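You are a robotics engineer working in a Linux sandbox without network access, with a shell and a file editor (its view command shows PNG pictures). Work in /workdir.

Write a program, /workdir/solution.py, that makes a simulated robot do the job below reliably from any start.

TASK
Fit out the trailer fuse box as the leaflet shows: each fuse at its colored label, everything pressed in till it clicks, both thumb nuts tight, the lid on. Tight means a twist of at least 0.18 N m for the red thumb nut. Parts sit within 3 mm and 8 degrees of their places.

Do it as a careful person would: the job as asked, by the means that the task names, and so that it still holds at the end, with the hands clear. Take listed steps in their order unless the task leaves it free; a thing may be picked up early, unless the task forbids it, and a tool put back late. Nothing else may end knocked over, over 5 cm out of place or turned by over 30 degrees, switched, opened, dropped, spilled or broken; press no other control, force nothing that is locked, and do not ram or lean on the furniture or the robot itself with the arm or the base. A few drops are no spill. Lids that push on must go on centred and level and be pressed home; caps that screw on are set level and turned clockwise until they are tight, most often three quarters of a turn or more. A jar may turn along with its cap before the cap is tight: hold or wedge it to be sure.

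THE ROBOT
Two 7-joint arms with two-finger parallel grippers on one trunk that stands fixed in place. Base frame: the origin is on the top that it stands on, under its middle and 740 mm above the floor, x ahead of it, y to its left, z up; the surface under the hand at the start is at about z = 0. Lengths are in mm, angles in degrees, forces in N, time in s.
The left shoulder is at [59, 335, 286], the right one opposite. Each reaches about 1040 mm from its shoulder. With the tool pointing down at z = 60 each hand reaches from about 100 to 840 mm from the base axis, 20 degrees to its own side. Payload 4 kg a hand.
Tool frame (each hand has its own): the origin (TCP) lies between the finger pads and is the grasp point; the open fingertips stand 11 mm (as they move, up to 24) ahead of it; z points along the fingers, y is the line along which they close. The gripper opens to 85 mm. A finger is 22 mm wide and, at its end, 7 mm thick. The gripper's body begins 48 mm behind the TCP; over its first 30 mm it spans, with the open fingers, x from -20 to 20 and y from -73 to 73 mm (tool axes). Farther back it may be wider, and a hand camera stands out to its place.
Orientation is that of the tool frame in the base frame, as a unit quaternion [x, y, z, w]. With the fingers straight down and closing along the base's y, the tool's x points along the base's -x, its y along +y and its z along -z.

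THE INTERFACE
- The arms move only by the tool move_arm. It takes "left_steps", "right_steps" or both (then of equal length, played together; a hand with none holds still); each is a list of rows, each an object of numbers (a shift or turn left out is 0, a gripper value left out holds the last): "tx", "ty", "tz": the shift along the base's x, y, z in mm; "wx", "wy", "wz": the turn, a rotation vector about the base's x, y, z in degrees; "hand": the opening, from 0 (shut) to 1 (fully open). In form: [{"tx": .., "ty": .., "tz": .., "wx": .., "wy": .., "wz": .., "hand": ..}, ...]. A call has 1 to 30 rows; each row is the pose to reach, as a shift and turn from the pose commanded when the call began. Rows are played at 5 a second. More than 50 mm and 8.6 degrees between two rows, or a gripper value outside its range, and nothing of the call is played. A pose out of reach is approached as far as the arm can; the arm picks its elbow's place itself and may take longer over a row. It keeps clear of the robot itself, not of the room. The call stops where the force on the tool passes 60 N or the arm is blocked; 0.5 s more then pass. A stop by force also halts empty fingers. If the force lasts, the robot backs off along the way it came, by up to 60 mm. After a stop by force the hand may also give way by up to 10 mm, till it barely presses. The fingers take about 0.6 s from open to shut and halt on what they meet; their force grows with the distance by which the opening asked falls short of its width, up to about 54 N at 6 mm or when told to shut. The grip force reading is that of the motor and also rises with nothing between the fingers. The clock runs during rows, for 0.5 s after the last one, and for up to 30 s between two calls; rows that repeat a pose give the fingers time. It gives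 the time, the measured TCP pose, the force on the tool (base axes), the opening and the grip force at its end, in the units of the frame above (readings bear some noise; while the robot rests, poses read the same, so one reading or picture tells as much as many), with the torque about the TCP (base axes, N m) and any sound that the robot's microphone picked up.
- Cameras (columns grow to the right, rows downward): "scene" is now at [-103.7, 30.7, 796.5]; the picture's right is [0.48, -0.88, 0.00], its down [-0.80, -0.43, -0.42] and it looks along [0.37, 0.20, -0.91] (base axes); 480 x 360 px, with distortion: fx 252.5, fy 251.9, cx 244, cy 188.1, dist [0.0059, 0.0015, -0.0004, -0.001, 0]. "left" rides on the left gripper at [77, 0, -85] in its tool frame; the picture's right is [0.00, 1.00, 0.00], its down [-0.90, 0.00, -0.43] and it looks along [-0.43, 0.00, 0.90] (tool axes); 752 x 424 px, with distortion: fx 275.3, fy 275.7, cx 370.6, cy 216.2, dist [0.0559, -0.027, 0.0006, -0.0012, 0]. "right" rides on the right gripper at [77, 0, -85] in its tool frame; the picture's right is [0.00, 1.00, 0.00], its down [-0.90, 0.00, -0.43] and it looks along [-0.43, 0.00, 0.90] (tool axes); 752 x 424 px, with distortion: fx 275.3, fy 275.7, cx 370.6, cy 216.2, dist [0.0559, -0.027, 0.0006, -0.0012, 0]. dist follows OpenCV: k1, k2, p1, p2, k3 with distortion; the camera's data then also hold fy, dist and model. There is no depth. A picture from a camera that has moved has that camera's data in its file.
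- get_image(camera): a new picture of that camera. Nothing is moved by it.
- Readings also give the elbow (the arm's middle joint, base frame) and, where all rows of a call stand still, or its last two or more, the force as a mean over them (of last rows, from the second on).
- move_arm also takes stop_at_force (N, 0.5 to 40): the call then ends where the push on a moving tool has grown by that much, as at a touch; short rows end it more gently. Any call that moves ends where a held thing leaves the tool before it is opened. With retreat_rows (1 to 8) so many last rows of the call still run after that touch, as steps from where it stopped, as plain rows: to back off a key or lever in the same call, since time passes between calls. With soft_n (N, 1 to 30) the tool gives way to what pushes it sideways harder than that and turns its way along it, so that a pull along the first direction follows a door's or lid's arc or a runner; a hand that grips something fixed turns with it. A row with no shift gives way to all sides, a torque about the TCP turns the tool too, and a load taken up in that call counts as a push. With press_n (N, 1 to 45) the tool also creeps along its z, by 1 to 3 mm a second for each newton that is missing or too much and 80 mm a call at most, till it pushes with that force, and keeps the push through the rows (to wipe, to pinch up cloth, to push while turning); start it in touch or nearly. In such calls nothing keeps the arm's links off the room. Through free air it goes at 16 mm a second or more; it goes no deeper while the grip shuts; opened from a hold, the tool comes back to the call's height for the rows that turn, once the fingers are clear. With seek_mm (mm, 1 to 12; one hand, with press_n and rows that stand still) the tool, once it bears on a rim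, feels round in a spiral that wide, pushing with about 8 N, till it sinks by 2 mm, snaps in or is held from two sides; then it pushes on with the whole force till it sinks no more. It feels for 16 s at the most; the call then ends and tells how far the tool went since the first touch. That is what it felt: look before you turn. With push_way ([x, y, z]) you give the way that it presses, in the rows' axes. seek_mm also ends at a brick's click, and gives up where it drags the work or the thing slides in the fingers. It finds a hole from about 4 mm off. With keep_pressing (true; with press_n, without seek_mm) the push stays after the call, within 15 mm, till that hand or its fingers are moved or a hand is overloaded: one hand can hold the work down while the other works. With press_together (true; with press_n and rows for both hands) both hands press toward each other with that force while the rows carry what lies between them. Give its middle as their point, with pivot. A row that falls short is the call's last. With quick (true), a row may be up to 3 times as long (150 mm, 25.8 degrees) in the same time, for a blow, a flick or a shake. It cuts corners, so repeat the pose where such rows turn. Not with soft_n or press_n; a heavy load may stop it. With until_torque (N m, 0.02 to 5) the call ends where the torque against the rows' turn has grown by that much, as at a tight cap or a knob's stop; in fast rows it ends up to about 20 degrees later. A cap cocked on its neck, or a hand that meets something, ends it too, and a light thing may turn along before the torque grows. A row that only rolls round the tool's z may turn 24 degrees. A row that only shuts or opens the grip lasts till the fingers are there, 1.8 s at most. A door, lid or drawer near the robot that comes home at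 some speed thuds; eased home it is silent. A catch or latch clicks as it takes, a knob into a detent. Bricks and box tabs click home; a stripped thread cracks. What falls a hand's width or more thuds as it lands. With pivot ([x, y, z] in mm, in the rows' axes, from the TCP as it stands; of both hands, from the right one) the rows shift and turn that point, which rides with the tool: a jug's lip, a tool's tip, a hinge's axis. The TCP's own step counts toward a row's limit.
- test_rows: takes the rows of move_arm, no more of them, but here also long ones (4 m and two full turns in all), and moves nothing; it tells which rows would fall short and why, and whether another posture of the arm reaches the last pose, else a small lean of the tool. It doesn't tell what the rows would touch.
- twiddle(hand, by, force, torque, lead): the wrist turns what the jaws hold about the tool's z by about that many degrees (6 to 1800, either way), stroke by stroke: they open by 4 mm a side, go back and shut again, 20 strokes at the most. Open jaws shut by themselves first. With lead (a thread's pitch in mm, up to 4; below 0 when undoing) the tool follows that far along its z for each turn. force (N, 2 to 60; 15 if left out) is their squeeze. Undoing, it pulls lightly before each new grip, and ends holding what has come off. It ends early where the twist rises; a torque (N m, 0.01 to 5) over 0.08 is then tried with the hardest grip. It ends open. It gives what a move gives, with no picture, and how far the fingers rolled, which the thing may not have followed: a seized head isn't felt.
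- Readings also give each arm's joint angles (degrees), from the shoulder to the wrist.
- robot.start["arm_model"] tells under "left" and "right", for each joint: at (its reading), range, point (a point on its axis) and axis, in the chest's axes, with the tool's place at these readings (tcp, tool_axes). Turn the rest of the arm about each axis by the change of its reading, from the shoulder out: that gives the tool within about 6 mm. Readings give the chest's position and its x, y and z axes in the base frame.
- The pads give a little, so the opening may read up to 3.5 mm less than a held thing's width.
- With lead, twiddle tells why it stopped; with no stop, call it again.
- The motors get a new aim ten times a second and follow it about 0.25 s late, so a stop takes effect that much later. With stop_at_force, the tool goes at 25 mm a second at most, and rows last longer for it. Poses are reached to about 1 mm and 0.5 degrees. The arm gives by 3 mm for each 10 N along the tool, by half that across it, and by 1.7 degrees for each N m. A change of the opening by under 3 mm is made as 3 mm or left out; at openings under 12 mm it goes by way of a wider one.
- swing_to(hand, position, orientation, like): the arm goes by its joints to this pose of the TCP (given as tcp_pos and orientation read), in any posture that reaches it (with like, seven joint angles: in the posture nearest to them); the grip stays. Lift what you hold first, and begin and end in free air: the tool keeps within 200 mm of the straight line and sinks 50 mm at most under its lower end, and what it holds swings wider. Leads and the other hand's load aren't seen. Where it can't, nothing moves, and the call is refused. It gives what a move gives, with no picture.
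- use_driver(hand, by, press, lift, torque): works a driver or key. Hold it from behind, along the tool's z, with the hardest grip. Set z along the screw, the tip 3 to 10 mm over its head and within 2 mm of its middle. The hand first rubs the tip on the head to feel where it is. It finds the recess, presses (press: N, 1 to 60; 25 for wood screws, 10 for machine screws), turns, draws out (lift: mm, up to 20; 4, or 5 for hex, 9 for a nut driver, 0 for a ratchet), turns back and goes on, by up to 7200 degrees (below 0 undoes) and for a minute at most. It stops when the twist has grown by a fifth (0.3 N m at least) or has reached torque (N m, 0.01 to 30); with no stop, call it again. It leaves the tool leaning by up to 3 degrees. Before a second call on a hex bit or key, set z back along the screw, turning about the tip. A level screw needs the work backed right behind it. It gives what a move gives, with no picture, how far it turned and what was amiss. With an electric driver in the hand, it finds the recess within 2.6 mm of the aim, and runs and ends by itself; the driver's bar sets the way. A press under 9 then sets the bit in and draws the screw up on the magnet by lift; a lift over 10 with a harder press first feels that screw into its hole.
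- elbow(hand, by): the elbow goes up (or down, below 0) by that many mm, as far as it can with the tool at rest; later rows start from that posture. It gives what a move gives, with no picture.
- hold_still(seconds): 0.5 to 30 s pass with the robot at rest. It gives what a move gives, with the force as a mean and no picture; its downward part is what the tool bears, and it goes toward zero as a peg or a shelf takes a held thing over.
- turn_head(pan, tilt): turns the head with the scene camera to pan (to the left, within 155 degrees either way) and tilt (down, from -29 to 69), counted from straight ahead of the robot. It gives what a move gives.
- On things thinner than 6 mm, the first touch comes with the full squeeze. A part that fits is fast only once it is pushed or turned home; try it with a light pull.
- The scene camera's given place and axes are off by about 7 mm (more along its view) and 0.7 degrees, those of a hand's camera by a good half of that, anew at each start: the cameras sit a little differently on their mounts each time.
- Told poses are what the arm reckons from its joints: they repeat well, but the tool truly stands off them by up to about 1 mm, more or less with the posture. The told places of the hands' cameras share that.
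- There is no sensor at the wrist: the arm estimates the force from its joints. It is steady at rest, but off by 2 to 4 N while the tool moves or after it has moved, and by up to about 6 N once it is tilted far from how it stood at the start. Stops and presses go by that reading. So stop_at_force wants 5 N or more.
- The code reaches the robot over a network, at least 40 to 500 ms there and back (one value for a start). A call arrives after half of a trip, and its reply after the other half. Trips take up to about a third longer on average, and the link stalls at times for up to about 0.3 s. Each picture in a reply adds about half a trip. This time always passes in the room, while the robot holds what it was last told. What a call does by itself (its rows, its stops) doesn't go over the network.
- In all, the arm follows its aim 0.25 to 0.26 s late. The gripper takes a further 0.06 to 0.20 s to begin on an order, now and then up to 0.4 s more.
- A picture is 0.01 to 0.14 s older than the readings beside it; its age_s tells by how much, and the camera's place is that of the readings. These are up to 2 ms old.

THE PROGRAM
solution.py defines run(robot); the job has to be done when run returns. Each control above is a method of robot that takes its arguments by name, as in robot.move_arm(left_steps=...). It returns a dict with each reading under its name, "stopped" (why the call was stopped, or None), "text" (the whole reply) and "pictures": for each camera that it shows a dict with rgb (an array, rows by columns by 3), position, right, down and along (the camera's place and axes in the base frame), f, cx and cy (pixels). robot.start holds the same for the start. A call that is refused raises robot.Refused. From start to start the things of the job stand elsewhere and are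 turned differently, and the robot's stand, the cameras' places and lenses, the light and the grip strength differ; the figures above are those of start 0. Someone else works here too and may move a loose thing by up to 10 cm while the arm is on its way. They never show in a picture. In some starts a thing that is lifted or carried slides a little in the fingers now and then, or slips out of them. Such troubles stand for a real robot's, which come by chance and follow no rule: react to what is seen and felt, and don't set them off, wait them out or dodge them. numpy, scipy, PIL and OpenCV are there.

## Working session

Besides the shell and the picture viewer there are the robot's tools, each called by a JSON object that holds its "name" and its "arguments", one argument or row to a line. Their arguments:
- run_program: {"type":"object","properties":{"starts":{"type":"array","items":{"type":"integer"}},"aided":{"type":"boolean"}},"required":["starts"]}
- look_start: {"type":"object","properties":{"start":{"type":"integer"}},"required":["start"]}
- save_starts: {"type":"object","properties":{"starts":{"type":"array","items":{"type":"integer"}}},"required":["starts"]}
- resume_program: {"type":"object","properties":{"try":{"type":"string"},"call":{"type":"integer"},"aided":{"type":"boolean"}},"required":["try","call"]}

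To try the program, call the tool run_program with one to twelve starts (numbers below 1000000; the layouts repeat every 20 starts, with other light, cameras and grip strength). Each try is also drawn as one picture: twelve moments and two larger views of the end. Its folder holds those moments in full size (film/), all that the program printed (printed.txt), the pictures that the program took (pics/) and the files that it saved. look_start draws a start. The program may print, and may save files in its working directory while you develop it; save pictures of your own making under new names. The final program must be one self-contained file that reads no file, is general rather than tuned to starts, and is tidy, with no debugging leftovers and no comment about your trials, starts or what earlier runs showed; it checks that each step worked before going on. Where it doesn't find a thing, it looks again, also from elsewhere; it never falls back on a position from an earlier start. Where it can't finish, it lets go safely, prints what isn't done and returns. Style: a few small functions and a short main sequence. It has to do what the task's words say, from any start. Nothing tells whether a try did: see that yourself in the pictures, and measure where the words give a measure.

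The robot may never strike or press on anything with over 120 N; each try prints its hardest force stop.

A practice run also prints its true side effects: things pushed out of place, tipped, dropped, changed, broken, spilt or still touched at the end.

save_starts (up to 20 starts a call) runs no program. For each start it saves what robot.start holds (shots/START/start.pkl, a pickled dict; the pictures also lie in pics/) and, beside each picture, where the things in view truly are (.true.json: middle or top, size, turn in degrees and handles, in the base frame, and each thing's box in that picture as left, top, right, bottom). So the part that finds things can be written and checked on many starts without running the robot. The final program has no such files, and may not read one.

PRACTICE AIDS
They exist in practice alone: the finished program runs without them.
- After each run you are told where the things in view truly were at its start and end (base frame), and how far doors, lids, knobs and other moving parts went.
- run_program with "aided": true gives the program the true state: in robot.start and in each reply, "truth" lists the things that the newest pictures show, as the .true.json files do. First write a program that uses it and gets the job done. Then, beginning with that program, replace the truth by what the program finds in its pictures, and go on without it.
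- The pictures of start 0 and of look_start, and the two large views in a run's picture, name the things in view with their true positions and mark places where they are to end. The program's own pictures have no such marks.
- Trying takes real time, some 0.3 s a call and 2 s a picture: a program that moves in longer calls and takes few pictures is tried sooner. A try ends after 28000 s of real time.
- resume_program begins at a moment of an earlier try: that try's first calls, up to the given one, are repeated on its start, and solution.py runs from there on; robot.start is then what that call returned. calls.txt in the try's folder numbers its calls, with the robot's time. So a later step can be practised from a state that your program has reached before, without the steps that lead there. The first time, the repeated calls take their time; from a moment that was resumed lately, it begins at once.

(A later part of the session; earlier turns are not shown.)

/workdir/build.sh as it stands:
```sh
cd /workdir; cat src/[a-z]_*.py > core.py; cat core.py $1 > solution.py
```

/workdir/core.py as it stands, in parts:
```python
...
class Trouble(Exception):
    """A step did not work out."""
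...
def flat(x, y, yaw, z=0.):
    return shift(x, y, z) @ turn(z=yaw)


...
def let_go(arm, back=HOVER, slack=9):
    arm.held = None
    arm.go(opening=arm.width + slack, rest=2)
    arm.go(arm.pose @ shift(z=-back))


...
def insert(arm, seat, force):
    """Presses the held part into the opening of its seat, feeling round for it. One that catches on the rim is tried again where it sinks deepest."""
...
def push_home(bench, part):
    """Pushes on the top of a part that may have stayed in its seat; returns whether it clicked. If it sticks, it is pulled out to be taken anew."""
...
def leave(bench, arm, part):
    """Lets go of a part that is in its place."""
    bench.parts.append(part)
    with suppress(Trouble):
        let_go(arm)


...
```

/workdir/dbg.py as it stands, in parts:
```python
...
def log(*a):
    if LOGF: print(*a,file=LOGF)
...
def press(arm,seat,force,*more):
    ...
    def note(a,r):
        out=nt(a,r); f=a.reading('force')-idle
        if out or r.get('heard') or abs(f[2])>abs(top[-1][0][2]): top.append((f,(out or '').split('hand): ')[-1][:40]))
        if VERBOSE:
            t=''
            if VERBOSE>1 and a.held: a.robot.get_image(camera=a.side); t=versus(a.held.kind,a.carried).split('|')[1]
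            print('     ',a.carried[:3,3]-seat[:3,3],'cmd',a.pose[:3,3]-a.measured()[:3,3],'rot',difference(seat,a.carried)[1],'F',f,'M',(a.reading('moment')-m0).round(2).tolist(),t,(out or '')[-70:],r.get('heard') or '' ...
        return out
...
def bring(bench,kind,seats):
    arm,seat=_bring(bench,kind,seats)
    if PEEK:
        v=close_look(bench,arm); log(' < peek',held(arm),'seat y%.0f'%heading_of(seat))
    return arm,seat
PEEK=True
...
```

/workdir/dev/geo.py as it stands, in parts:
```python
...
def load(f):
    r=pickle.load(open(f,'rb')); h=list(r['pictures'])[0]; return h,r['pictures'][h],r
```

```bash
cd /workdir && python - <<'E'
import glob,re,collections,numpy as np
for r in sorted(glob.glob('runs/0[456]*/log.txt')):
    rows=collections.defaultdict(list); st=None
    for l in open(r):
        if l.startswith('STEP'): st=l.split()[2]
        m=re.match(r" < press #\d+ n\d+ (True|False) \[(.*?)\] F \[(.*?)\](.*)",l)
        if m and m[1]=='True': rows['relay' if st=='relay' else st if st in('flasher','lid') else 'fuse'].append((round(float(m[3].split()[2])),'!' if 'limit' in m[4] else ''))
    if rows and len(rows)>2: print(r[5:-8],' | '.join(k[:2]+' '+' '.join('%d%s'%x for x in v) for k,v in rows.items()))
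E
```

```text
041_start20 re 52 34 38 | fl 28 | fu 24 49 14 23 37 34 31 21 29 5 | li 28
041_start21 re 28 27 39 | fl 30 | fu 38 47 6 37 20 23 38 31 21 9 | li 28
041_start22 re 25 40 36 | fl 27 | fu 24 20 8 27 32 26 19 25 39 6 | li 30
041_start25 re 45 33 28 | fl 26 | fu 26 26 8 32 30 25 22 28 42 13 | li 31
041_start26 re 22 36 42 | fl 20 | fu 38 22 12 39 37 20 25 27 23 8 | li 20
041_start27 re 28 28 32 | fl 26 | fu 27 44 13 50 28 50 25 46 26 12 | li 25
041_start28 re 31 38 34 | fl 22 | fu 34 41 13 31 43 37 31 49 22 5 | li 36
041_start29 re 50 26 30 | fl 29 | fu 50 48 11 41 44 26 40 46 44 14 | li 21
041_start30 re 47 29 24 | fl 18 | fu 39 22 4 36 23 29 21 42 46 9 | li 22
041_start37 re 25 29 42 | fl 18 | fu 44 46 9 33 26 18 38 39 19 16 | li 25
049_start203 re 37 50 25 | fl 33 | fu 38 30 7 35
049_start205 re 38 39 21 | fl 19 | fu 24 20 11 43 24
051_start131 re 34 41 22 | fl 24 | fu 20 37 13 25 23 30 27 22 30 13 | li 25
051_start70 re 19 25 25 | fl 19 | fu 23 25 13 30 46 26 22 36 42 10 | li 37
051_start72 re 39 23 34 | fl 30 | fu 30 35 14 35 23 23 32 26 32 6 | li 19
051_start73 re 41 40 31 | fl 18 | fu 25 40 6 27 46 37 24 44 51 6 | li 22
051_start74 re 51 48 27 | fl 33 | fu 19 41 9 26 20 31 28 27 33 11 | li 19
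051_start75 re 38 24 34 | fl 36 | fu 20 33 11 34 22 32 34 27 36 15 | li 33
051_start76 re 37 31 42 | fl 33 | fu 20 34 12 23 29 36 43 51 35 8 | li 33
051_start77 re 34 34 38 | fl 27 | fu 25 35 5 47 29 35 27 49! 33 14 | li 23
051_start78 re 40 22 38 | fl 25 | fu 24 20 8 24 20 28 21 28 32 10 | li 31
051_start79 re 19 25 22 | fl 17 | fu 21 23 10 50 49 23 20 24 51 13 | li 33
053_start215 re 20 50 39 | fl 52 | fu 22 35 24
053_start216 re 29 22 34 | fl 17 | fu 30 36 39
053_start217 re 31 39 33 | fl 30 | fu 28 29 43
054_start300 re 35 26 30 | fl 27 | fu 27 40 6 26 22 21 24 25 20 9 | li 19
054_start301 re 32 40 22 | fl 25 | fu 30 45 6 42 40 34 33 23 44 7 | li 36
054_start302 re 34 35 44 | fl 25 | fu 37 19 7 30 50 21 37 37 25 13 | li 30
054_start303 re 39 50 41 | fl 31 | fu 33 40 10 42 39 46 35 28 38 6 | li 31
054_start304 re 26 26 25 | fl 30 | fu 36 19 7 35 21 39 48 35 31 8 | li 23
054_start305 re 33 20 24 | fl 23 | fu 29 21 14 51 37 25 24 23 41 3 | li 32
054_start306 re 25 37 25 | fl 23 | fu 35 19 5 22 33 36 21 42 26 4 | li 24
054_start307 re 40 27 36 | fl 16 | fu 21 50 9 27 37 22 30 30 26 10 | li 25
054_start308 re 47 46 35 | fl 16 | fu 31 28 10 41 44 31 51 42 22 11 | li 16
054_start309 re 26 28 18 | fl 19 | fu 35 34 12 29 31 40 32 20 28 12 | li 29
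054_start317 re 46 43 26 | fl 31 | fu 27 32 15 33 33 20 29 39 46 9 | li 31
054_start337 re 32 38 40 | fl 22 | fu 42 46! 14 22 47 23 26 19 20 7 | li 29
061_start320 re 34 25 38 | fl 27 | fu 21 35 7 23 39 23 36 41 27 9 | li 23
061_start321 re 52 49 35 | fl 17 | fu 34 28 11 35 33 25 20 33 35 6 | li 15
061_start322 re 48 50 46 | fl 50 | fu 51! 47 14 30 38 22 45 29 22 13 | li 18
061_start324 re 24 28 51 | fl 25 | fu 24 38 12 22 20 22 28 19 27 8 | li 15
061_start325 re 36 29 23 | fl 17 | fu 30 27 13 28 40 30 44 33 31 13 | li 40
061_start326 re 38 25 24 | fl 37 | fu 15 30 8 19 41 28 23 28 21 10 | li 36
061_start329 re 46 26 48 | fl 29 | fu 27 29 6 26 34 27 42 33 31 7 | li 33
061_start331 re 37 20 52 | fl 24 | fu 28 43 12 27 32 44 24 26 40 6 | li 22
061_start333 re 23 34 34 | fl 23 | fu 27 34 19 22 37 34 41 23 43 8 | li 16
061_start338 re 24 24 22 | fl 37 | fu 24 30 12 44 37 26 24 22 37 13 | li 40
061_start339 re 31 20 35 | fl 24 | fu 39 38 8 50 38 45 51 43 50 13 | li 25
061_start377 re 50! 46 48 | fl 29 | fu 27 45 14 31 24 24 24 46 29 13 | li 39
```

```bash
cd /workdir && sed -i "s/split('hand): ')\[-1\]\[:40\]/split('hand): ')[-1][:110]/" dbg.py && cat > cfg.py <<'E'
TRIES=3; MAXFAIL=3; PEEK=False; ONLY=[0,1,2,3,4,5,7,8,9,10]
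_pg=pushing_grips; STYLE=[0]
def pushing_grips(kind): return _pg(kind)[2*STYLE[0]:2*STYLE[0]+2]
def plug_in(bench, kind, place, height=35):
    STYLE[0]=1-STYLE[0]
    arm, seat = bring(bench, kind, [flat(*place, yaw, height) for yaw in ((0,) if kind in ("relay", "flasher") else (0, 180))])
    insert(arm, seat, 13)
    if arm.clicked: return leave(bench,arm,bench.begun)
    let_go(arm); log('TOP',kind,STYLE[0])
    if push_home(bench,bench.begun): bench.parts.append(bench.begun)
    else: raise Trouble('no click')
E
sh build.sh "dbg.py cfg.py"; ls runs/036_start15; grep -rn "limit" runs/036_start15/*.txt | cut -c1-250 | head -3
```

```text
a_0057_take_stock.pk
a_0067_measure.pk
a_0067_plan_pick.pk
a_0067_take_stock.pk
a_0081_check_hold.pk
a_0121_measure.pk
a_0121_plan_pick.pk
a_0121_plan_shift.pk
a_0121_take_stock.pk
a_0128_plan_pick.pk
a_0147_measure.pk
a_0147_plan_pick.pk
a_0147_take_stock.pk
a_0161_check_hold.pk
a_0170_check_roll.pk
a_0204_measure.pk
a_0204_plan_pick.pk
a_0204_take_stock.pk
a_0219_check_hold.pk
a_0459_measure.pk
a_0459_plan_pick.pk
a_0459_plan_shift.pk
a_0459_take_stock.pk
a_0466_plan_pick.pk
a_0482_measure.pk
a_0482_plan_pick.pk
a_0482_take_stock.pk
a_0498_check_hold.pk
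a_0538_plan_pick.pk
a_0574_plan_pick.pk
a_0612_plan_pick.pk
a_0641_plan_pick.pk
a_0655_check_hold.pk
a_0713_measure.pk
a_0713_plan_pick.pk
a_0713_plan_shift.pk
a_0713_take_stock.pk
a_0720_plan_pick.pk
a_0734_measure.pk
a_0734_plan_pick.pk
a_0734_take_stock.pk
a_0748_check_hold.pk
a_0780_plan_pick.pk
a_0821_measure.pk
a_0821_plan_pick.pk
a_0821_plan_shift.pk
a_0821_take_stock.pk
a_0843_take_stock.pk
a_0851_measure.pk
a_0851_plan_pick.pk
a_0851_plan_shift.pk
a_0851_take_stock.pk
a_0857_plan_pick.pk
a_0873_measure.pk
a_0873_plan_pick.pk
a_0873_take_stock.pk
a_0889_check_hold.pk
a_0919_plan_pick.pk
a_0935_measure.pk
a_0935_plan_pick.pk
a_0935_take_stock.pk
a_0969_plan_pick.pk
a_1002_plan_pick.pk
a_1036_plan_pick.pk
a_1065_plan_pick.pk
a_1107_plan_pick.pk
a_1159_measure.pk
a_1159_plan_pick.pk
a_1159_take_stock.pk
calls.txt
ck_00.pk
ck_01.pk
ck_02.pk
ck_03.pk
ck_04.pk
ck_05.pk
ck_06.pk
ck_07.pk
ck_08.pk
ck_09.pk
ck_10.pk
ck_11.pk
ck_12.pk
ck_13.pk
ck_14.pk
ck_15.pk
ck_16.pk
ck_17.pk
film
film.png
log.txt
pics
printed.txt
solution.py
v_0000.bin
v_0001.bin
v_0002.bin
v_0003.bin
v_0004.bin
v_0005.bin
v_0006.bin
v_0007.bin
v_0008.bin
v_0009.bin
v_0010.bin
v_0011.bin
v_0012.bin
v_0013.bin
v_0014.bin
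v_0015.bin
v_0016.bin
v_0017.bin
v_0018.bin
v_0019.bin
v_0020.bin
v_0021.bin
v_0022.bin
v_0023.bin
v_0024.bin
v_0025.bin
v_0026.bin
v_0027.bin
v_0028.bin
v_0029.bin
v_0030.bin
v_0031.bin
v_0032.bin
v_0033.bin
v_0034.bin
v_0035.bin
v_0036.bin
v_0037.bin
v_0038.bin
v_0039.bin
v_0040.bin
v_0041.bin
v_0042.bin
v_0043.bin
v_0044.bin
v_0045.bin
v_0046.bin
v_0047.bin
v_0048.bin
v_0049.bin
v_0050.bin
v_0051.bin
v_0052.bin
v_0053.bin
v_0054.bin
v_0055.bin
v_0056.bin
v_0057.bin
v_0058.bin
v_0059.bin
v_0060.bin
v_0061.bin
v_0062.bin
v_0063.bin
v_0064.bin
v_0065.bin
v_0066.bin
v_0067.bin
v_0068.bin
v_0069.bin
v_0070.bin
v_0071.bin
v_0072.bin
v_0073.bin
v_0074.bin
v_0075.bin
v_0076.bin
v_0077.bin
v_0078.bin
v_0079.bin
v_0080.bin
v_0081.bin
v_0082.bin
v_0083.bin
v_0084.bin
v_0085.bin
v_0086.bin
v_0087.bin
v_0088.bin
v_0089.bin
v_0090.bin
v_0091.bin
v_0092.bin
v_0093.bin
v_0094.bin
v_0095.bin
v_0096.bin
v_0097.bin
v_0098.bin
v_0099.bin
v_0100.bin
v_0101.bin
v_0102.bin
v_0103.bin
v_0104.bin
v_0105.bin
v_0106.bin
v_0107.bin
v_0108.bin
v_0109.bin
v_0110.bin
v_0111.bin
v_0112.bin
v_0113.bin
v_0114.bin
v_0115.bin
v_0116.bin
runs/036_start15/log.txt:408: < press #449 n25 True [-1.  -0.3  0.4] F [-4.6 -1.2 46.9] STOP the force on the tool passed its limit a 
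runs/036_start15/log.txt:619: < press #702 n35 True [-0.3 -1.  -2.3] F [-1.7 -1.9 43.4] STOP the force on the tool passed its limit a 
```

{"name": "run_program", "arguments": {
  "starts": [377,322,321,339,329,324],
  "aided": true
}}

```text
start 377: the program ran to its end; ended at 1904 s after 991 calls; force stops 0; side effects: none; picture: runs/062_start377/film.png
truly, at the start (base frame, mm): main fuse middle [317.0, -21.0, 29.0], turned 1.0 degrees; green blade fuse middle [371.0, -126.0, 27.0], turned -89.0 degrees; yellow blade fuse middle [472.0, -66.0, 19.0], turned -89.0 degrees; circuit breaker middle [417.0, -172.0, 32.0], turned -89.0 degrees; orange blade fuse middle [370.0, 12.0, 27.0], turned -89.0 degrees; blue blade fuse middle [415.0, -34.0, 27.0], turned -89.0 degrees; red blade fuse middle [370.0, -34.0, 27.0], turned -89.0 degrees; orange blade fuse middle [412.0, 136.0, 9.0], turned -66.0 degrees; yellow blade fuse middle [371.0, -80.0, 27.0], turned -89.0 degrees; green blade fuse middle [416.0, -126.0, 27.0], turned -89.0 degrees; circuit breaker middle [372.0, -172.0, 32.0], turned -89.0 degrees; plug-in relay middle [295.0, 133.0, 18.0], turned 96.0 degrees; turn signal flasher middle [294.0, -244.0, 14.0], turned -68.0 degrees; plug-in relay middle [464.0, 129.0, 14.0], turned -8.0 degrees; plug-in relay middle [366.0, 72.0, 15.0], turned -112.0 degrees; red thumb nut middle [318.0, -111.0, 32.0], turned -89.0 degrees
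truly, at the end (base frame, mm): main fuse middle [317.0, -21.0, 29.0], turned 1.0 degrees; green blade fuse middle [344.0, 350.0, 40.0], turned -90.0 degrees; yellow blade fuse middle [472.0, -66.0, 19.0], turned -89.0 degrees; circuit breaker middle [417.0, -172.0, 32.0], turned -89.0 degrees; orange blade fuse middle [344.0, 230.0, 40.0], turned 90.0 degrees; blue blade fuse middle [344.0, 190.0, 40.0], turned -90.0 degrees; red blade fuse middle [303.0, 350.0, 40.0], turned -90.0 degrees; orange blade fuse middle [303.0, 310.0, 39.0], turned 90.0 degrees; yellow blade fuse middle [344.0, 310.0, 40.0], turned -90.0 degrees; green blade fuse middle [416.0, -126.0, 27.0], turned -89.0 degrees; circuit breaker middle [372.0, -172.0, 32.0], turned -89.0 degrees; plug-in relay middle [396.0, 244.0, 43.0], turned -90.0 degrees; turn signal flasher middle [396.0, 296.0, 45.0], turned -90.0 degrees; plug-in relay middle [396.0, 192.0, 43.0], turned -90.0 degrees; plug-in relay middle [396.0, 348.0, 43.0], turned -90.0 degrees; red thumb nut middle [318.0, -111.0, 32.0], turned -89.0 degrees
relay at (47, 78): no click
relay at (47, -26): it isn't where it should be
orange at (-47, 40): it isn't where it should be

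start 322: the program ran to its end; ended at 1934 s after 1033 calls; force stops 1, the hardest at 68 N; side effects: none; picture: runs/062_start322/film.png
truly, at the start (base frame, mm): main fuse middle [307.0, -10.0, 29.0], turned 0.0 degrees; green blade fuse middle [360.0, -116.0, 27.0], turned -90.0 degrees; yellow blade fuse middle [405.0, -70.0, 27.0], turned -90.0 degrees; circuit breaker middle [405.0, -162.0, 32.0], turned -90.0 degrees; orange blade fuse middle [360.0, 22.0, 27.0], turned -90.0 degrees; blue blade fuse middle [614.0, -24.0, 5.0], turned 122.0 degrees; red blade fuse middle [360.0, -24.0, 27.0], turned -90.0 degrees; orange blade fuse middle [485.0, 188.0, 5.0], turned -98.0 degrees; yellow blade fuse middle [360.0, -70.0, 27.0], turned -90.0 degrees; green blade fuse middle [405.0, -116.0, 27.0], turned -90.0 degrees; circuit breaker middle [360.0, -162.0, 32.0], turned -90.0 degrees; plug-in relay middle [543.0, 3.0, 14.0], turned 127.0 degrees; turn signal flasher middle [251.0, -86.0, 14.0], turned -69.0 degrees; plug-in relay middle [356.0, 97.0, 18.0], turned 88.0 degrees; plug-in relay middle [340.0, -222.0, 14.0], turned -52.0 degrees; red thumb nut middle [307.0, -100.0, 32.0], turned -90.0 degrees
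truly, at the end (base frame, mm): main fuse middle [307.0, -10.0, 29.0], turned 0.0 degrees; green blade fuse middle [344.0, 350.0, 40.0], turned 90.0 degrees; yellow blade fuse middle [405.0, -70.0, 27.0], turned -90.0 degrees; circuit breaker middle [405.0, -162.0, 32.0], turned -90.0 degrees; orange blade fuse middle [344.0, 230.0, 40.0], turned 90.0 degrees; blue blade fuse middle [344.0, 190.0, 40.0], turned 90.0 degrees; red blade fuse middle [303.0, 350.0, 40.0], turned -90.0 degrees; orange blade fuse middle [303.0, 310.0, 40.0], turned 90.0 degrees; yellow blade fuse middle [344.0, 310.0, 40.0], turned -90.0 degrees; green blade fuse middle [405.0, -116.0, 27.0], turned -90.0 degrees; circuit breaker middle [360.0, -162.0, 32.0], turned -90.0 degrees; plug-in relay middle [396.0, 244.0, 44.0], turned -90.0 degrees; turn signal flasher middle [396.0, 296.0, 45.0], turned -91.0 degrees; plug-in relay middle [396.0, 348.0, 43.0], turned -90.0 degrees; plug-in relay middle [396.0, 192.0, 43.0], turned -90.0 degrees; red thumb nut middle [307.0, -100.0, 32.0], turned -90.0 degrees
relay at (47, -26): it doesn't go in
relay at (47, -26): it doesn't go in
relay at (47, -78): it isn't where it should be

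start 321: the program ran to its end; ended at 2010 s after 1028 calls; force stops 1, the hardest at 73 N; side effects: none; picture: runs/062_start321/film.png
truly, at the start (base frame, mm): main fuse middle [207.0, -10.0, 29.0], turned 0.0 degrees; green blade fuse middle [260.0, -116.0, 27.0], turned -90.0 degrees; yellow blade fuse middle [305.0, -70.0, 27.0], turned -90.0 degrees; circuit breaker middle [305.0, -162.0, 32.0], turned -90.0 degrees; orange blade fuse middle [251.0, 117.0, 9.0], turned 0.0 degrees; blue blade fuse middle [305.0, -24.0, 27.0], turned -90.0 degrees; red blade fuse middle [260.0, -24.0, 27.0], turned -90.0 degrees; orange blade fuse middle [392.0, 140.0, 5.0], turned 152.0 degrees; yellow blade fuse middle [260.0, -70.0, 27.0], turned -90.0 degrees; green blade fuse middle [305.0, -116.0, 27.0], turned -90.0 degrees; circuit breaker middle [260.0, -162.0, 32.0], turned -90.0 degrees; plug-in relay middle [320.0, -239.0, 14.0], turned 127.0 degrees; turn signal flasher middle [151.0, -184.0, 14.0], turned -76.0 degrees; plug-in relay middle [129.0, 74.0, 14.0], turned -33.0 degrees; plug-in relay middle [302.0, 87.0, 18.0], turned 87.0 degrees; red thumb nut middle [207.0, -100.0, 32.0], turned -90.0 degrees
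truly, at the end (base frame, mm): main fuse middle [207.0, -10.0, 29.0], turned 0.0 degrees; green blade fuse middle [244.0, 350.0, 40.0], turned -90.0 degrees; yellow blade fuse middle [305.0, -70.0, 27.0], turned -90.0 degrees; circuit breaker middle [305.0, -162.0, 32.0], turned -90.0 degrees; orange blade fuse middle [203.0, 310.0, 39.0], turned 90.0 degrees; blue blade fuse middle [244.0, 190.0, 40.0], turned -90.0 degrees; red blade fuse middle [203.0, 350.0, 40.0], turned -90.0 degrees; orange blade fuse middle [244.0, 230.0, 39.0], turned 90.0 degrees; yellow blade fuse middle [244.0, 310.0, 39.0], turned -90.0 degrees; green blade fuse middle [305.0, -116.0, 27.0], turned -90.0 degrees; circuit breaker middle [260.0, -162.0, 32.0], turned -90.0 degrees; plug-in relay middle [296.0, 193.0, 47.0], turned -90.0 degrees; turn signal flasher middle [296.0, 296.0, 45.0], turned -90.0 degrees; plug-in relay middle [296.0, 348.0, 42.0], turned -90.0 degrees; plug-in relay middle [296.0, 245.0, 43.0], turned -90.0 degrees; red thumb nut middle [207.0, -100.0, 32.0], turned -90.0 degrees
relay at (47, -78): no hand gets at it
relay at (47, -78): the fingers didn't get hold of it
relay at (47, -78): the fingers didn't get hold of it
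Not done: relay at (47, -78)

start 339: the program ran to its end; ended at 1826 s after 862 calls; force stops 0; side effects: none; picture: runs/062_start339/film.png
truly, at the start (base frame, mm): main fuse middle [139.0, -12.0, 29.0], turned -45.0 degrees; green blade fuse middle [102.0, -124.0, 27.0], turned -135.0 degrees; yellow blade fuse middle [166.0, -124.0, 27.0], turned -135.0 degrees; circuit breaker middle [101.0, -189.0, 32.0], turned -135.0 degrees; orange blade fuse middle [255.0, -10.0, 7.0], turned 69.0 degrees; blue blade fuse middle [199.0, -91.0, 27.0], turned -135.0 degrees; red blade fuse middle [167.0, -59.0, 27.0], turned -135.0 degrees; orange blade fuse middle [397.0, 3.0, 5.0], turned -33.0 degrees; yellow blade fuse middle [134.0, -92.0, 27.0], turned -135.0 degrees; green blade fuse middle [246.0, -231.0, 5.0], turned 121.0 degrees; circuit breaker middle [69.0, -157.0, 32.0], turned -135.0 degrees; plug-in relay middle [-8.0, -175.0, 14.0], turned 32.0 degrees; turn signal flasher middle [37.0, -217.0, 14.0], turned -102.0 degrees; plug-in relay middle [193.0, 145.0, 14.0], turned -43.0 degrees; plug-in relay middle [95.0, 53.0, 14.0], turned 58.0 degrees; red thumb nut middle [76.0, -76.0, 32.0], turned -135.0 degrees
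truly, at the end (base frame, mm): main fuse middle [139.0, -12.0, 29.0], turned -45.0 degrees; green blade fuse middle [420.0, 217.0, 40.0], turned 45.0 degrees; yellow blade fuse middle [166.0, -124.0, 27.0], turned -135.0 degrees; circuit breaker middle [101.0, -189.0, 32.0], turned -135.0 degrees; orange blade fuse middle [363.0, 217.0, 40.0], turned -135.0 degrees; blue blade fuse middle [307.0, 103.0, 40.0], turned -135.0 degrees; red blade fuse middle [391.0, 245.0, 40.0], turned -135.0 degrees; orange blade fuse middle [336.0, 132.0, 39.0], turned 45.0 degrees; yellow blade fuse middle [392.0, 188.0, 40.0], turned 45.0 degrees; green blade fuse middle [246.0, -231.0, 5.0], turned 121.0 degrees; circuit breaker middle [69.0, -157.0, 32.0], turned -135.0 degrees; plug-in relay middle [-71.0, -166.0, 14.0], turned 31.0 degrees; turn signal flasher middle [418.0, 142.0, 45.0], turned -135.0 degrees; plug-in relay middle [455.0, 178.0, 43.0], turned -135.0 degrees; plug-in relay middle [381.0, 105.0, 43.0], turned -135.0 degrees; red thumb nut middle [76.0, -76.0, 32.0], turned -135.0 degrees
relay at (47, -26): it isn't where it should be
relay at (47, -78): no hand gets at it
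relay at (47, -78): no hand gets at it
relay at (47, -78): no hand gets at it
Not done: relay at (47, -78)

start 329: the program ran to its end; ended at 1465 s after 793 calls; force stops 0; side effects: none; picture: runs/062_start329/film.png
truly, at the start (base frame, mm): main fuse middle [307.0, -410.0, 29.0], turned 0.0 degrees; green blade fuse middle [360.0, -516.0, 27.0], turned -90.0 degrees; yellow blade fuse middle [405.0, -470.0, 27.0], turned -90.0 degrees; circuit breaker middle [405.0, -562.0, 32.0], turned -90.0 degrees; orange blade fuse middle [360.0, -378.0, 27.0], turned -90.0 degrees; blue blade fuse middle [538.0, -392.0, 5.0], turned 174.0 degrees; red blade fuse middle [360.0, -424.0, 27.0], turned -90.0 degrees; orange blade fuse middle [410.0, -328.0, 6.0], turned -144.0 degrees; yellow blade fuse middle [360.0, -470.0, 27.0], turned -90.0 degrees; green blade fuse middle [459.0, -492.0, 19.0], turned 90.0 degrees; circuit breaker middle [360.0, -562.0, 32.0], turned -90.0 degrees; plug-in relay middle [246.0, -598.0, 14.0], turned 146.0 degrees; turn signal flasher middle [212.0, -432.0, 14.0], turned 7.0 degrees; plug-in relay middle [230.0, -156.0, 14.0], turned -109.0 degrees; plug-in relay middle [318.0, -658.0, 14.0], turned -139.0 degrees; red thumb nut middle [307.0, -500.0, 32.0], turned -90.0 degrees
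truly, at the end (base frame, mm): main fuse middle [315.0, -409.0, 29.0], turned 7.0 degrees; green blade fuse middle [344.0, -50.0, 40.0], turned 90.0 degrees; yellow blade fuse middle [405.0, -470.0, 27.0], turned -90.0 degrees; circuit breaker middle [405.0, -562.0, 32.0], turned -90.0 degrees; orange blade fuse middle [344.0, -170.0, 40.0], turned -90.0 degrees; blue blade fuse middle [344.0, -210.0, 40.0], turned 90.0 degrees; red blade fuse middle [303.0, -50.0, 40.0], turned -90.0 degrees; orange blade fuse middle [303.0, -89.0, 39.0], turned 90.0 degrees; yellow blade fuse middle [344.0, -90.0, 40.0], turned 90.0 degrees; green blade fuse middle [459.0, -492.0, 19.0], turned 90.0 degrees; circuit breaker middle [360.0, -562.0, 32.0], turned -90.0 degrees; plug-in relay middle [396.0, -208.0, 43.0], turned -90.0 degrees; turn signal flasher middle [396.0, -104.0, 45.0], turned -90.0 degrees; plug-in relay middle [396.0, -155.0, 43.0], turned -90.0 degrees; plug-in relay middle [396.0, -52.0, 42.0], turned -90.0 degrees; red thumb nut middle [307.0, -500.0, 32.0], turned -90.0 degrees
flasher at (47, 26): stopped (right hand): the held thing left the tool; the commanded pose is now the measured one
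flasher at (47, 26): there is no free way for the arm

start 324: the program ran to its end; ended at 1643 s after 1084 calls; force stops 1, the hardest at 60 N; side effects: none; picture: runs/062_start324/film.png
truly, at the start (base frame, mm): main fuse middle [206.0, -21.0, 29.0], turned -2.0 degrees; green blade fuse middle [254.0, -129.0, 27.0], turned -92.0 degrees; yellow blade fuse middle [301.0, -85.0, 27.0], turned -92.0 degrees; circuit breaker middle [298.0, -177.0, 32.0], turned -92.0 degrees; orange blade fuse middle [260.0, 9.0, 27.0], turned -92.0 degrees; blue blade fuse middle [303.0, -39.0, 27.0], turned -92.0 degrees; red blade fuse middle [258.0, -37.0, 27.0], turned -92.0 degrees; orange blade fuse middle [250.0, 87.0, 9.0], turned -58.0 degrees; yellow blade fuse middle [256.0, -83.0, 27.0], turned -92.0 degrees; green blade fuse middle [299.0, -131.0, 27.0], turned -92.0 degrees; circuit breaker middle [253.0, -175.0, 32.0], turned -92.0 degrees; plug-in relay middle [437.0, -171.0, 14.0], turned 174.0 degrees; turn signal flasher middle [338.0, 69.0, 14.0], turned 180.0 degrees; plug-in relay middle [118.0, 51.0, 14.0], turned 119.0 degrees; plug-in relay middle [126.0, 101.0, 14.0], turned 75.0 degrees; red thumb nut middle [202.0, -111.0, 32.0], turned -92.0 degrees
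truly, at the end (base frame, mm): main fuse middle [206.0, -21.0, 29.0], turned -2.0 degrees; green blade fuse middle [244.0, 350.0, 39.0], turned -90.0 degrees; yellow blade fuse middle [301.0, -85.0, 27.0], turned -92.0 degrees; circuit breaker middle [298.0, -177.0, 32.0], turned -92.0 degrees; orange blade fuse middle [244.0, 230.0, 39.0], turned -90.0 degrees; blue blade fuse middle [244.0, 190.0, 39.0], turned -90.0 degrees; red blade fuse middle [203.0, 350.0, 40.0], turned -90.0 degrees; orange blade fuse middle [203.0, 310.0, 40.0], turned 90.0 degrees; yellow blade fuse middle [244.0, 310.0, 39.0], turned -90.0 degrees; green blade fuse middle [299.0, -131.0, 27.0], turned -92.0 degrees; circuit breaker middle [253.0, -175.0, 32.0], turned -92.0 degrees; plug-in relay middle [296.0, 192.0, 43.0], turned -90.0 degrees; turn signal flasher middle [296.0, 296.0, 45.0], turned -90.0 degrees; plug-in relay middle [296.0, 244.0, 43.0], turned -90.0 degrees; plug-in relay middle [296.0, 348.0, 44.0], turned -90.0 degrees; red thumb nut middle [202.0, -111.0, 32.0], turned -92.0 degrees
relay at (47, -26): it doesn't go in
relay at (47, -26): it doesn't go in
relay at (47, -78): it doesn't go in
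relay at (47, -78): it doesn't go in
```

```bash
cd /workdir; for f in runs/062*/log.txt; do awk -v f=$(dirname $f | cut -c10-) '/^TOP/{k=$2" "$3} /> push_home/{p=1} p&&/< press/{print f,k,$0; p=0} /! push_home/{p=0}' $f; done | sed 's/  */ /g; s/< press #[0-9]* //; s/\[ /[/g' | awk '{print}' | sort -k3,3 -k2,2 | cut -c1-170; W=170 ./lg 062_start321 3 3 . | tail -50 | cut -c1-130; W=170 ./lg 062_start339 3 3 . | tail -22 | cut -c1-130
```

```text
start321 blue 0 n24 True [-0.5 0.1 1.1] F [-2.2 -1.6 29.4] 
start324 blue 0 n22 True [0.2 -0.1 1.8] F [-1.3 -4.8 27. ] 
start329 blue 0 n19 True [-0. -0. 2.] F [0.5 -0.1 17.9] 
start377 blue 0 n20 True [0.5 -0.2 1.2] F [2.5 -0.1 34.4] 
start322 flasher 0 n19 True [0.2 0.4 1.5] F [-3.9 3.4 31.4] 
start324 flasher 0 n17 True [0.2 0. 1.1] F [1.1 0.8 29.2] 
start329 flasher 0 n23 True [-0.2 0.2 1.2] F [0.2 1.2 29. ] 
start339 flasher 0 n20 True [-0.4 -0.1 1.2] F [-1.1 -0.1 29. ] 
start322 green 0 n21 True [0.1 0.1 1.1] F [0. 2.8 43. ] 
start339 green 0 n16 True [-0.4 0.4 1.3] F [-1.1 -1.5 19.4] 
start321 orange 0 n26 True [0.2 0.8 0.9] F [0.3 -1.1 29.9] 
start322 orange 0 n18 True [-0.8 -0.1 1.3] F [-1.7 1.3 30.6] 
start324 orange 0 n25 True [-0.2 0.2 2. ] F [-2. -0.5 30. ] 
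start329 orange 0 n18 True [0.1 0.2 1.4] F [-1.1 -0.5 26.7] 
start339 orange 0 n26 True [-0.1 0.2 1.5] F [-1.2 -2.7 40.6] 
start322 red 0 n15 True [0.2 -0. 1.4] F [0.7 0. 21.9] 
start339 red 0 n25 True [-0.5 0.7 1.8] F [-2.3 1.9 30.5] 
start321 relay 0 n22 False [1.1 -0.7 5.7] F [4.3 -0.4 54.9] 
start324 relay 0 n18 True [0.4 -0.1 1.9] F [-1.3 0.3 37.2] 
start329 relay 0 n27 True [1. -0. 1.2] F [2.9 0.4 33.3] 
start339 relay 0 n21 True [0.1 -0.5 1.2] F [0.5 0.2 34.4] 
start377 relay 0 n20 True [0.7 -0. 1.5] F [1. -3.4 38.3] 
start377 relay 0 n31 True [-1.2 -2.3 0.2] F [-2.1 -2.4 40.7] 
start321 yellow 0 n26 True [-0.4 -0.2 1.1] F [0.4 -0.6 32.9] 
start324 yellow 0 n28 True [0.5 -0.1 1.5] F [-0.3 -3.9 33.2] 
start329 yellow 0 n17 True [-0.3 -0.5 1.5] F [0.5 -0.9 24.5] 
start377 yellow 0 n17 True [-0.2 0.2 1.1] F [0.7 0.9 27.8] 
start322 blue 1 n20 True [0.2 -0.8 0.3] F [2.4 -2.4 21.1] 
start339 blue 1 n25 True [-0.3 1.4 1. ] F [-2.2 -1.3 40.5] 
start377 flasher 1 n19 True [-0.3 0.5 0.3] F [-2.2 1.1 28.6] 
start321 green 1 n27 True [0.3 0.1 0.5] F [1.3 -0.9 30.7] 
start324 green 1 n25 True [-0. 0.2 1. ] F [1.6 -0.9 25.4] STOP the force on the tool passed its limit at 60 N (the readings are from after the stop); the commanded pose i
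start329 green 1 n17 True [-0.2 -0. 0.7] F [-0.3 0. 22.4] 
start377 green 1 n21 True [0.3 0.7 0.3] F [-0.5 5.5 39. ] 
start321 orange 1 n28 True [-0.5 -1. -0.1] F [-2.6 -5. 36.7] 
start322 orange 1 n22 True [0.2 1.1 0.6] F [-0.6 4.2 43.3] STOP the force on the tool passed its limit at 68 N (the readings are from after the stop); the commanded pose 
start324 orange 1 n26 True [0.3 0.7 0.7] F [1.4 2.7 30.5] 
start329 orange 1 n17 True [-0.2 0.2 0.6] F [3.1 0.5 27.3] 
start339 orange 1 n20 True [0.4 0.8 0.4] F [-0.4 3.9 34.7] 
start377 orange 1 n19 True [-0.6 1.1 0.3] F [-0.9 5.4 32.5] 
start377 orange 1 n26 True [-0.5 0.1 -0.9] F [-2.9 -0.8 27.1] 
start321 red 1 n23 True [0.1 0.2 0.5] F [-0.2 -2.3 22.2] 
start324 red 1 n22 True [0.4 0.3 1.1] F [1.2 -0.7 20.8] 
start329 red 1 n18 True [0.8 0.5 0.7] F [3.2 -1.1 29.1] 
start377 red 1 n15 True [-0.3 -0. 0.3] F [0.2 -0.3 24.4] 
start321 relay 1 n23 True [-0.4 2.1 0.2] F [-3.4 -1.1 50.9] STOP the force on the tool passed its limit at 73 N (the readings are from after the stop); the commanded pose
start321 relay 1 n33 True [2.3 -0.2 0.4] F [5. -3.4 44.1] 
start322 relay 1 n20 True [-1.1 0.4 0.5] F [-5.7 0.3 34.1] 
start322 relay 1 n23 True [-0.4 -0. 0.9] F [-0.4 -1.8 26.4] 
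start322 relay 1 n25 True [-1. -0. 1.2] F [-2.6 -1.3 26.5] 
start324 relay 1 n15 True [-0.9 -0.1 1.6] F [-0.5 -0.8 22.6] 
start324 relay 1 n17 True [-0.5 -0.1 0.4] F [-1.7 0.6 26.7] 
start329 relay 1 n19 True [-0.2 -0.4 0.9] F [-0.9 -2.7 29.2] 
start329 relay 1 n28 True [0.7 1. 0.1] F [3. 5.5 43.9] 
start339 relay 1 n21 True [-0.1 0.1 0.3] F [-1.8 -2.4 30.7] 
start377 relay 1 n23 True [0.3 -0.2 -0.4] F [2.2 -0.5 23.6] 
start377 relay 1 n25 False [0.5 -0.3 4.6] F [0.1 -0.8 54. ] 
start322 yellow 1 n18 True [0.2 0.6 0.6] F [1.8 1.3 29.1] 
start339 yellow 1 n19 True [-0.1 0.1 0.5] F [-1. 0.3 30.6] 
 #586 look left
 < confirm (448.2,134.5,16.9 y139 t84)
 #587 1348s move_ l n2 -> [430.3 134.7 88.1] F [1.2 -0.3 -0.2] w 54.8 
 #588 1351s move_ l n3 {'stop_at_force': 12} -> [436.3 140.3 38.7] F [1. 0.3 -0.5] w 54.8 
 #589 1352s move_ l n2 -> [436.3 139.6 39.3] F [2.2 -0.1 -0.8] w 0.0 
 ! pick the fingers didn't get hold of it
 > recover 
 #590 1353s swing l n0 -> [436.3 139.6 39.3] F [2.3 -0.4 -0.9] w 0.0 
 #591 1354s move_ l n2 -> [436.3 139.6 39.3] F [2.3 -0.4 -0.7] w 10.0 
 #592 1355s move_ l n2 -> [429.5 134.4 88.8] F [0.6 0.7 -0.2] w 10.0 
 #593 1356s swing r n0 -> [290.5 -600.2 330.2] F [-0.3 0.5 1.4] w 84.8 
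 < recover 
 > examine 
 > travel ('left', '(418.2,122.2,112.0 y-140 t180)')
 #594 1360s move_ l n11 -> [417.6 122.3 111.2] F [1.8 -1.1 1. ] w 84.8 
 #595 look left
 > travel ('left', '(433.5,160.7,112.0 y-40 t180)')
 #596 1362s move_ l n4 -> [417.5 122.5 260.1] F [0.7 1.7 0.2] w 84.8 
 #597 1367s swing l n0 -> [433.4 160.3 259.7] F [-0.7 -0.1 0.2] w 84.8 
 #598 1369s move_ l n5 -> [433.6 160.8 111.3] F [0.9 0.9 -0.3] w 84.8 
 #599 look left
 > travel ('left', '(433.5,135.0,112.0 y40 t180)')
 #600 1371s move_ l n5 -> [433.2 161. 329.8] F [-0.1 0.4 -0.1] w 84.8 
 #601 1376s swing l n0 -> [433.4 135.3 330. ] F [0.8 0.2 0.6] w 84.8 
 #602 1378s move_ l n6 -> [432.8 135.4 111.8] F [1. -0.8 -0.5] w 84.8 
 #603 look left
 < recognise ('relay', '0.28', '(451.8,148.2,16.8 y125 t85)')
 < measure ('relay', True, 'est [452 156 19] y125 t85 | err [156.1 -37.5 -28.1] true y-90.0 t1')
 < take_stock ('relay', ['(451.8,148.2,16.8 y125 t85)'])
 < examine 
 < plan_pick None
 < plan_shift ('right', 'shift', (39.0), (55.0), '(433.9,154.6,33.7 y176 t153)')
 > travel ('left', '(290.0,600.0,330.0 y-10 t180)')
 #604 1384s move_ l n4 -> [299.9 205. 111.7] F [2. -1. -0.2] w 84.8 
 #605 1391s swing l n0 -> [290. 600. 329.8] F [1. -1.8 0.3] w 84.8 
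 #606 1392s move_ l n1 -> [290.2 599.9 329.7] F [1.1 -1.7 0.3] w 84.8 
 > travel ('right', '(411.7,151.1,78.4 y176 t153)')
 #607 1398s swing r n0 -> [307. 27.2 109.6] F [1.8 0.3 1.1] w 84.8 
 #608 1400s move_ r n6 -> [411.8 151. 77.8] F [0.9 0.6 1.2] w 54.8 
 #609 1401s move_ r n1 -> [411.6 151. 78.1] F [1. 0.5 1.1] w 54.8 
 #610 1404s move_ r n3 {'stop_at_force': 12} -> [433.6 154. 33.7] F [0.2 0.4 1.5] w 54.8 
 #611 1405s move_ r n2 -> [433.9 154.6 32.9] F [0.4 0.2 1.8] w 0.0 
 ! pick the fingers didn't get hold of it
 > recover 
 #612 1406s swing l n0 -> [290.2 599.9 329.7] F [1.2 -1.8 0.2] w 84.8 
 #613 1407s swing r n0 -> [433.9 154.6 33. ] F [0.3 0.1 1.9] w 0.0 
 #614 1408s move_ r n2 -> [433.9 154.6 33. ] F [0.2 0.1 1.4] w 10.0 
 #615 1409s move_ r n2 -> [410.7 151.1 77.4] F [0.6 1.3 -1. ] w 10.0 
 < recover 
NOT DONE
 #463 1184s move_ r n7 -> [-17.2 -119.3 112.5] F [0.1 0.7 0.6] w 85.3 
 #464 look right
 > travel ('right', '(-17.2,-119.8,112.0 y-140 t180)')
 #465 1186s move_ r n1 -> [-17.3 -119.4 112.4] F [0. 0.9 0.7] w 85.3 
 #466 look right
 > travel ('right', '(4.1,-154.1,182.0 y100 t180)')
 #467 1192s swing r n0 -> [3.8 -153.8 181.9] F [0.3 -1. -0.9] w 85.3 
 #468 1193s move_ r n1 -> [3.7 -153.8 181.9] F [0.1 -1. -0.8] w 85.3 
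 #469 look right
 < recognise ('relay', '0.53', '(-66.6,-160.8,13.5 y135 t87)')
 < measure ('relay', True, 'est [-71 -167 14] y135 t87 | err [0.1 -1.2 -0. ] true y31.0 t90')
 < take_stock ('relay', ['(-66.6,-160.8,13.5 y135 t87)'])
 < examine 
 < plan_pick None
 < plan_shift None
 > recover 
 #470 1207s swing l n0 -> [290.2 599.8 330. ] F [0.4 -0.4 0.7] w 85.3 
 #471 1208s swing r n0 -> [3.7 -153.8 181.9] F [0.2 -0.8 -0.9] w 85.3 
 #472 1209s move_ r n2 -> [3.8 -153.8 181.9] F [0.3 -1. -1. ] w 85.3 
 #473 1210s move_ r n2 -> [4.1 -153.6 231.2] F [-1.2 0.8 -1. ] w 85.3 
 < recover 
NOT DONE
```

```bash
cd /workdir && W=150 ./lg 062_start321 3 3 . | grep -n -A22 "^TOP" | cut -c1-140; echo ======; W=150 ./lg 062_start329 1 1 . | grep -B32 -A8 "no free way" | cut -c1-140 | head -80
```

```text
61:TOP relay 0
62- > push_home 
63- > travel ('left', '(296.6,193.3,135.2 y0 t180)')
64- #410 827s move_ l n2 -> [296.5 193.1 135.2] F [0.8 0. 0.3] w 14.4 
65- #411 829s move_ l n2 {'stop_at_force': 12} -> [296.2 193.6 100. ] F [1.9 1.4 2.3] w 14.4 
66- < press #433 n22 False [1.1 -0.7 5.7] F [4.3 -0.4 54.9] 
67- ! push_home no hand gets at it
68- > recover 
69- #434 852s swing l n0 -> [297.7 192.6 90.9] F [0.3 0.9 1.4] w 14.4 
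70- #435 853s move_ l n2 -> [297.7 192.6 90.9] F [0.5 0.8 0.5] w 23.6 
71- #436 854s move_ l n2 -> [297.3 192.1 141.1] F [1.3 0.3 -1.3] w 23.6 
72- #437 855s swing r n0 -> [289.7 -600.1 330.3] F [0.7 0.3 1. ] w 84.8 
73- < recover 
74- > examine 
75- > travel ('left', '(290.0,600.0,330.0 y-10 t180)')
76- #438 861s swing l n0 -> [289.8 600.5 329.6] F [0.8 0.5 1.7] w 23.6 
77- #439 862s move_ l n1 -> [289.7 600.6 329.7] F [0.9 0.5 1.7] w 84.8 
78- > travel ('right', '(190.2,50.6,112.0 y-160 t180)')
79- #440 868s swing r n0 -> [190.2 50.9 111.3] F [1.2 0.3 0.9] w 84.8 
80- #441 869s move_ r n1 -> [190.4 50.8 111.5] F [1.1 0.2 1. ] w 84.8 
81- #442 look right
82- > travel ('right', '(234.7,103.6,112.0 y80 t180)')
83- #443 876s swing r n0 -> [234.6 103.4 111.5] F [0. -0.6 1.1] w 84.8 
======
 #171 look right
 > travel ('right', '(221.9,-464.7,230.0 y-120 t180)')
 #172 414s swing r n0 -> [222.3 -464.8 230.4] F [0.5 -0.1 0. ] w 85.1 
 #173 414s move_ r n1 -> [222.3 -464.8 230.3] F [0.5 -0.2 0. ] w 85.1 
 #174 look right
 < recognise ('flasher', '0.43', '(250.4,-399.2,17.8 y122 t96)')
 < recognise ('flasher', '0.02', '(314.7,-415.7,53.0 y-81 t180)')
 < recognise ('flasher', '0.43', '(250.4,-399.2,17.8 y122 t96)')
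 < take_stock ('flasher', ['(250.4,-399.2,17.8 y122 t96)'])
 < recover 
 > examine 
 > travel ('right', '(304.8,-445.4,112.0 y-140 t180)')
 #175 422s move_ r n6 -> [304.1 -445.2 111.6] F [0.6 -2.3 -1. ] w 85.1 
 #176 look right
 > travel ('right', '(291.0,-397.8,112.0 y-20 t180)')
 #177 428s swing r n0 -> [291.5 -397.5 111.7] F [0.5 -1. -0.1] w 85.1 
 #178 429s move_ r n1 -> [291.4 -397.5 111.7] F [0.5 -1. 0. ] w 85.1 
 #179 look right
 > travel ('right', '(332.2,-370.2,112.0 y100 t180)')
 #180 436s swing r n0 -> [332.4 -370.5 111.8] F [-0.8 -1.3 -1.8] w 85.1 
 #181 437s move_ r n1 -> [332.4 -370.5 111.8] F [-0.9 -1.3 -1.8] w 85.1 
 #182 look right
 < recognise ('flasher', '0.40', '(251.1,-399.7,17.8 y136 t97)')
 < measure ('flasher', True, 'est [253 -391 15] y136 t97 | err [1.2 -0.7 0.4] true y170.0 t98')
 < take_stock ('flasher', ['(251.1,-399.7,17.8 y136 t97)'])
 < examine 
 < plan_pick None
 < plan_shift ('left', 'shift', (43.0), (59.0), '(250.8,-388.3,29.9 y170 t167)')
 > travel ('right', '(290.0,-600.0,330.0 y10 t180)')
 #183 442s swing r n0 -> [289.9 -600.3 330.6] F [0.3 -0.1 1.3] w 85.1 
 #184 443s move_ r n1 -> [289.9 -600.3 329.8] F [0.3 -0.8 0.9] w 85.1 
 > travel ('left', '(242.6,-380.3,78.5 y170 t167)')
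 ! travel there is no free way for the arm
 ! pick there is no free way for the arm
 > recover 
 #185 444s swing l n0 -> [289.9 600. 329.7] F [0.1 -0.8 -1.4] w 85.1 
 #186 445s swing r n0 -> [289.9 -600.2 329.8] F [0.3 -0.7 0.9] w 85.1 
 < recover 
 < plan_pick None
 < plan_shift ('left', 'shift', (43.0), (59.0), '(250.8,-388.3,29.9 y-10 t167)')
 > travel ('left', '(242.6,-380.3,78.5 y-10 t167)')
 #187 454s swing l n0 -> [211.7 -351.2 260. ] F [-0.5 -1. -0.9] w 85.1 
```

```bash
cd /workdir && python - <<'E'
import pickle
s=pickle.load(open('shots/19/start.pkl','rb')); m=s['arm_model']['right']
print([j['range'] for j in (m['joints'] if 'joints' in m else m) if isinstance(j,dict)] if not isinstance(m,list) else [j.get('range') for j in m])
E
ls runs/062_start339/a_*plan_shift*
```

```text
[]
runs/062_start339/a_0147_plan_shift.pk
runs/062_start339/a_0238_plan_shift.pk
runs/062_start339/a_0259_plan_shift.pk
runs/062_start339/a_0359_plan_shift.pk
runs/062_start339/a_0386_plan_shift.pk
runs/062_start339/a_0469_plan_shift.pk
runs/062_start339/a_0775_plan_shift.pk
```

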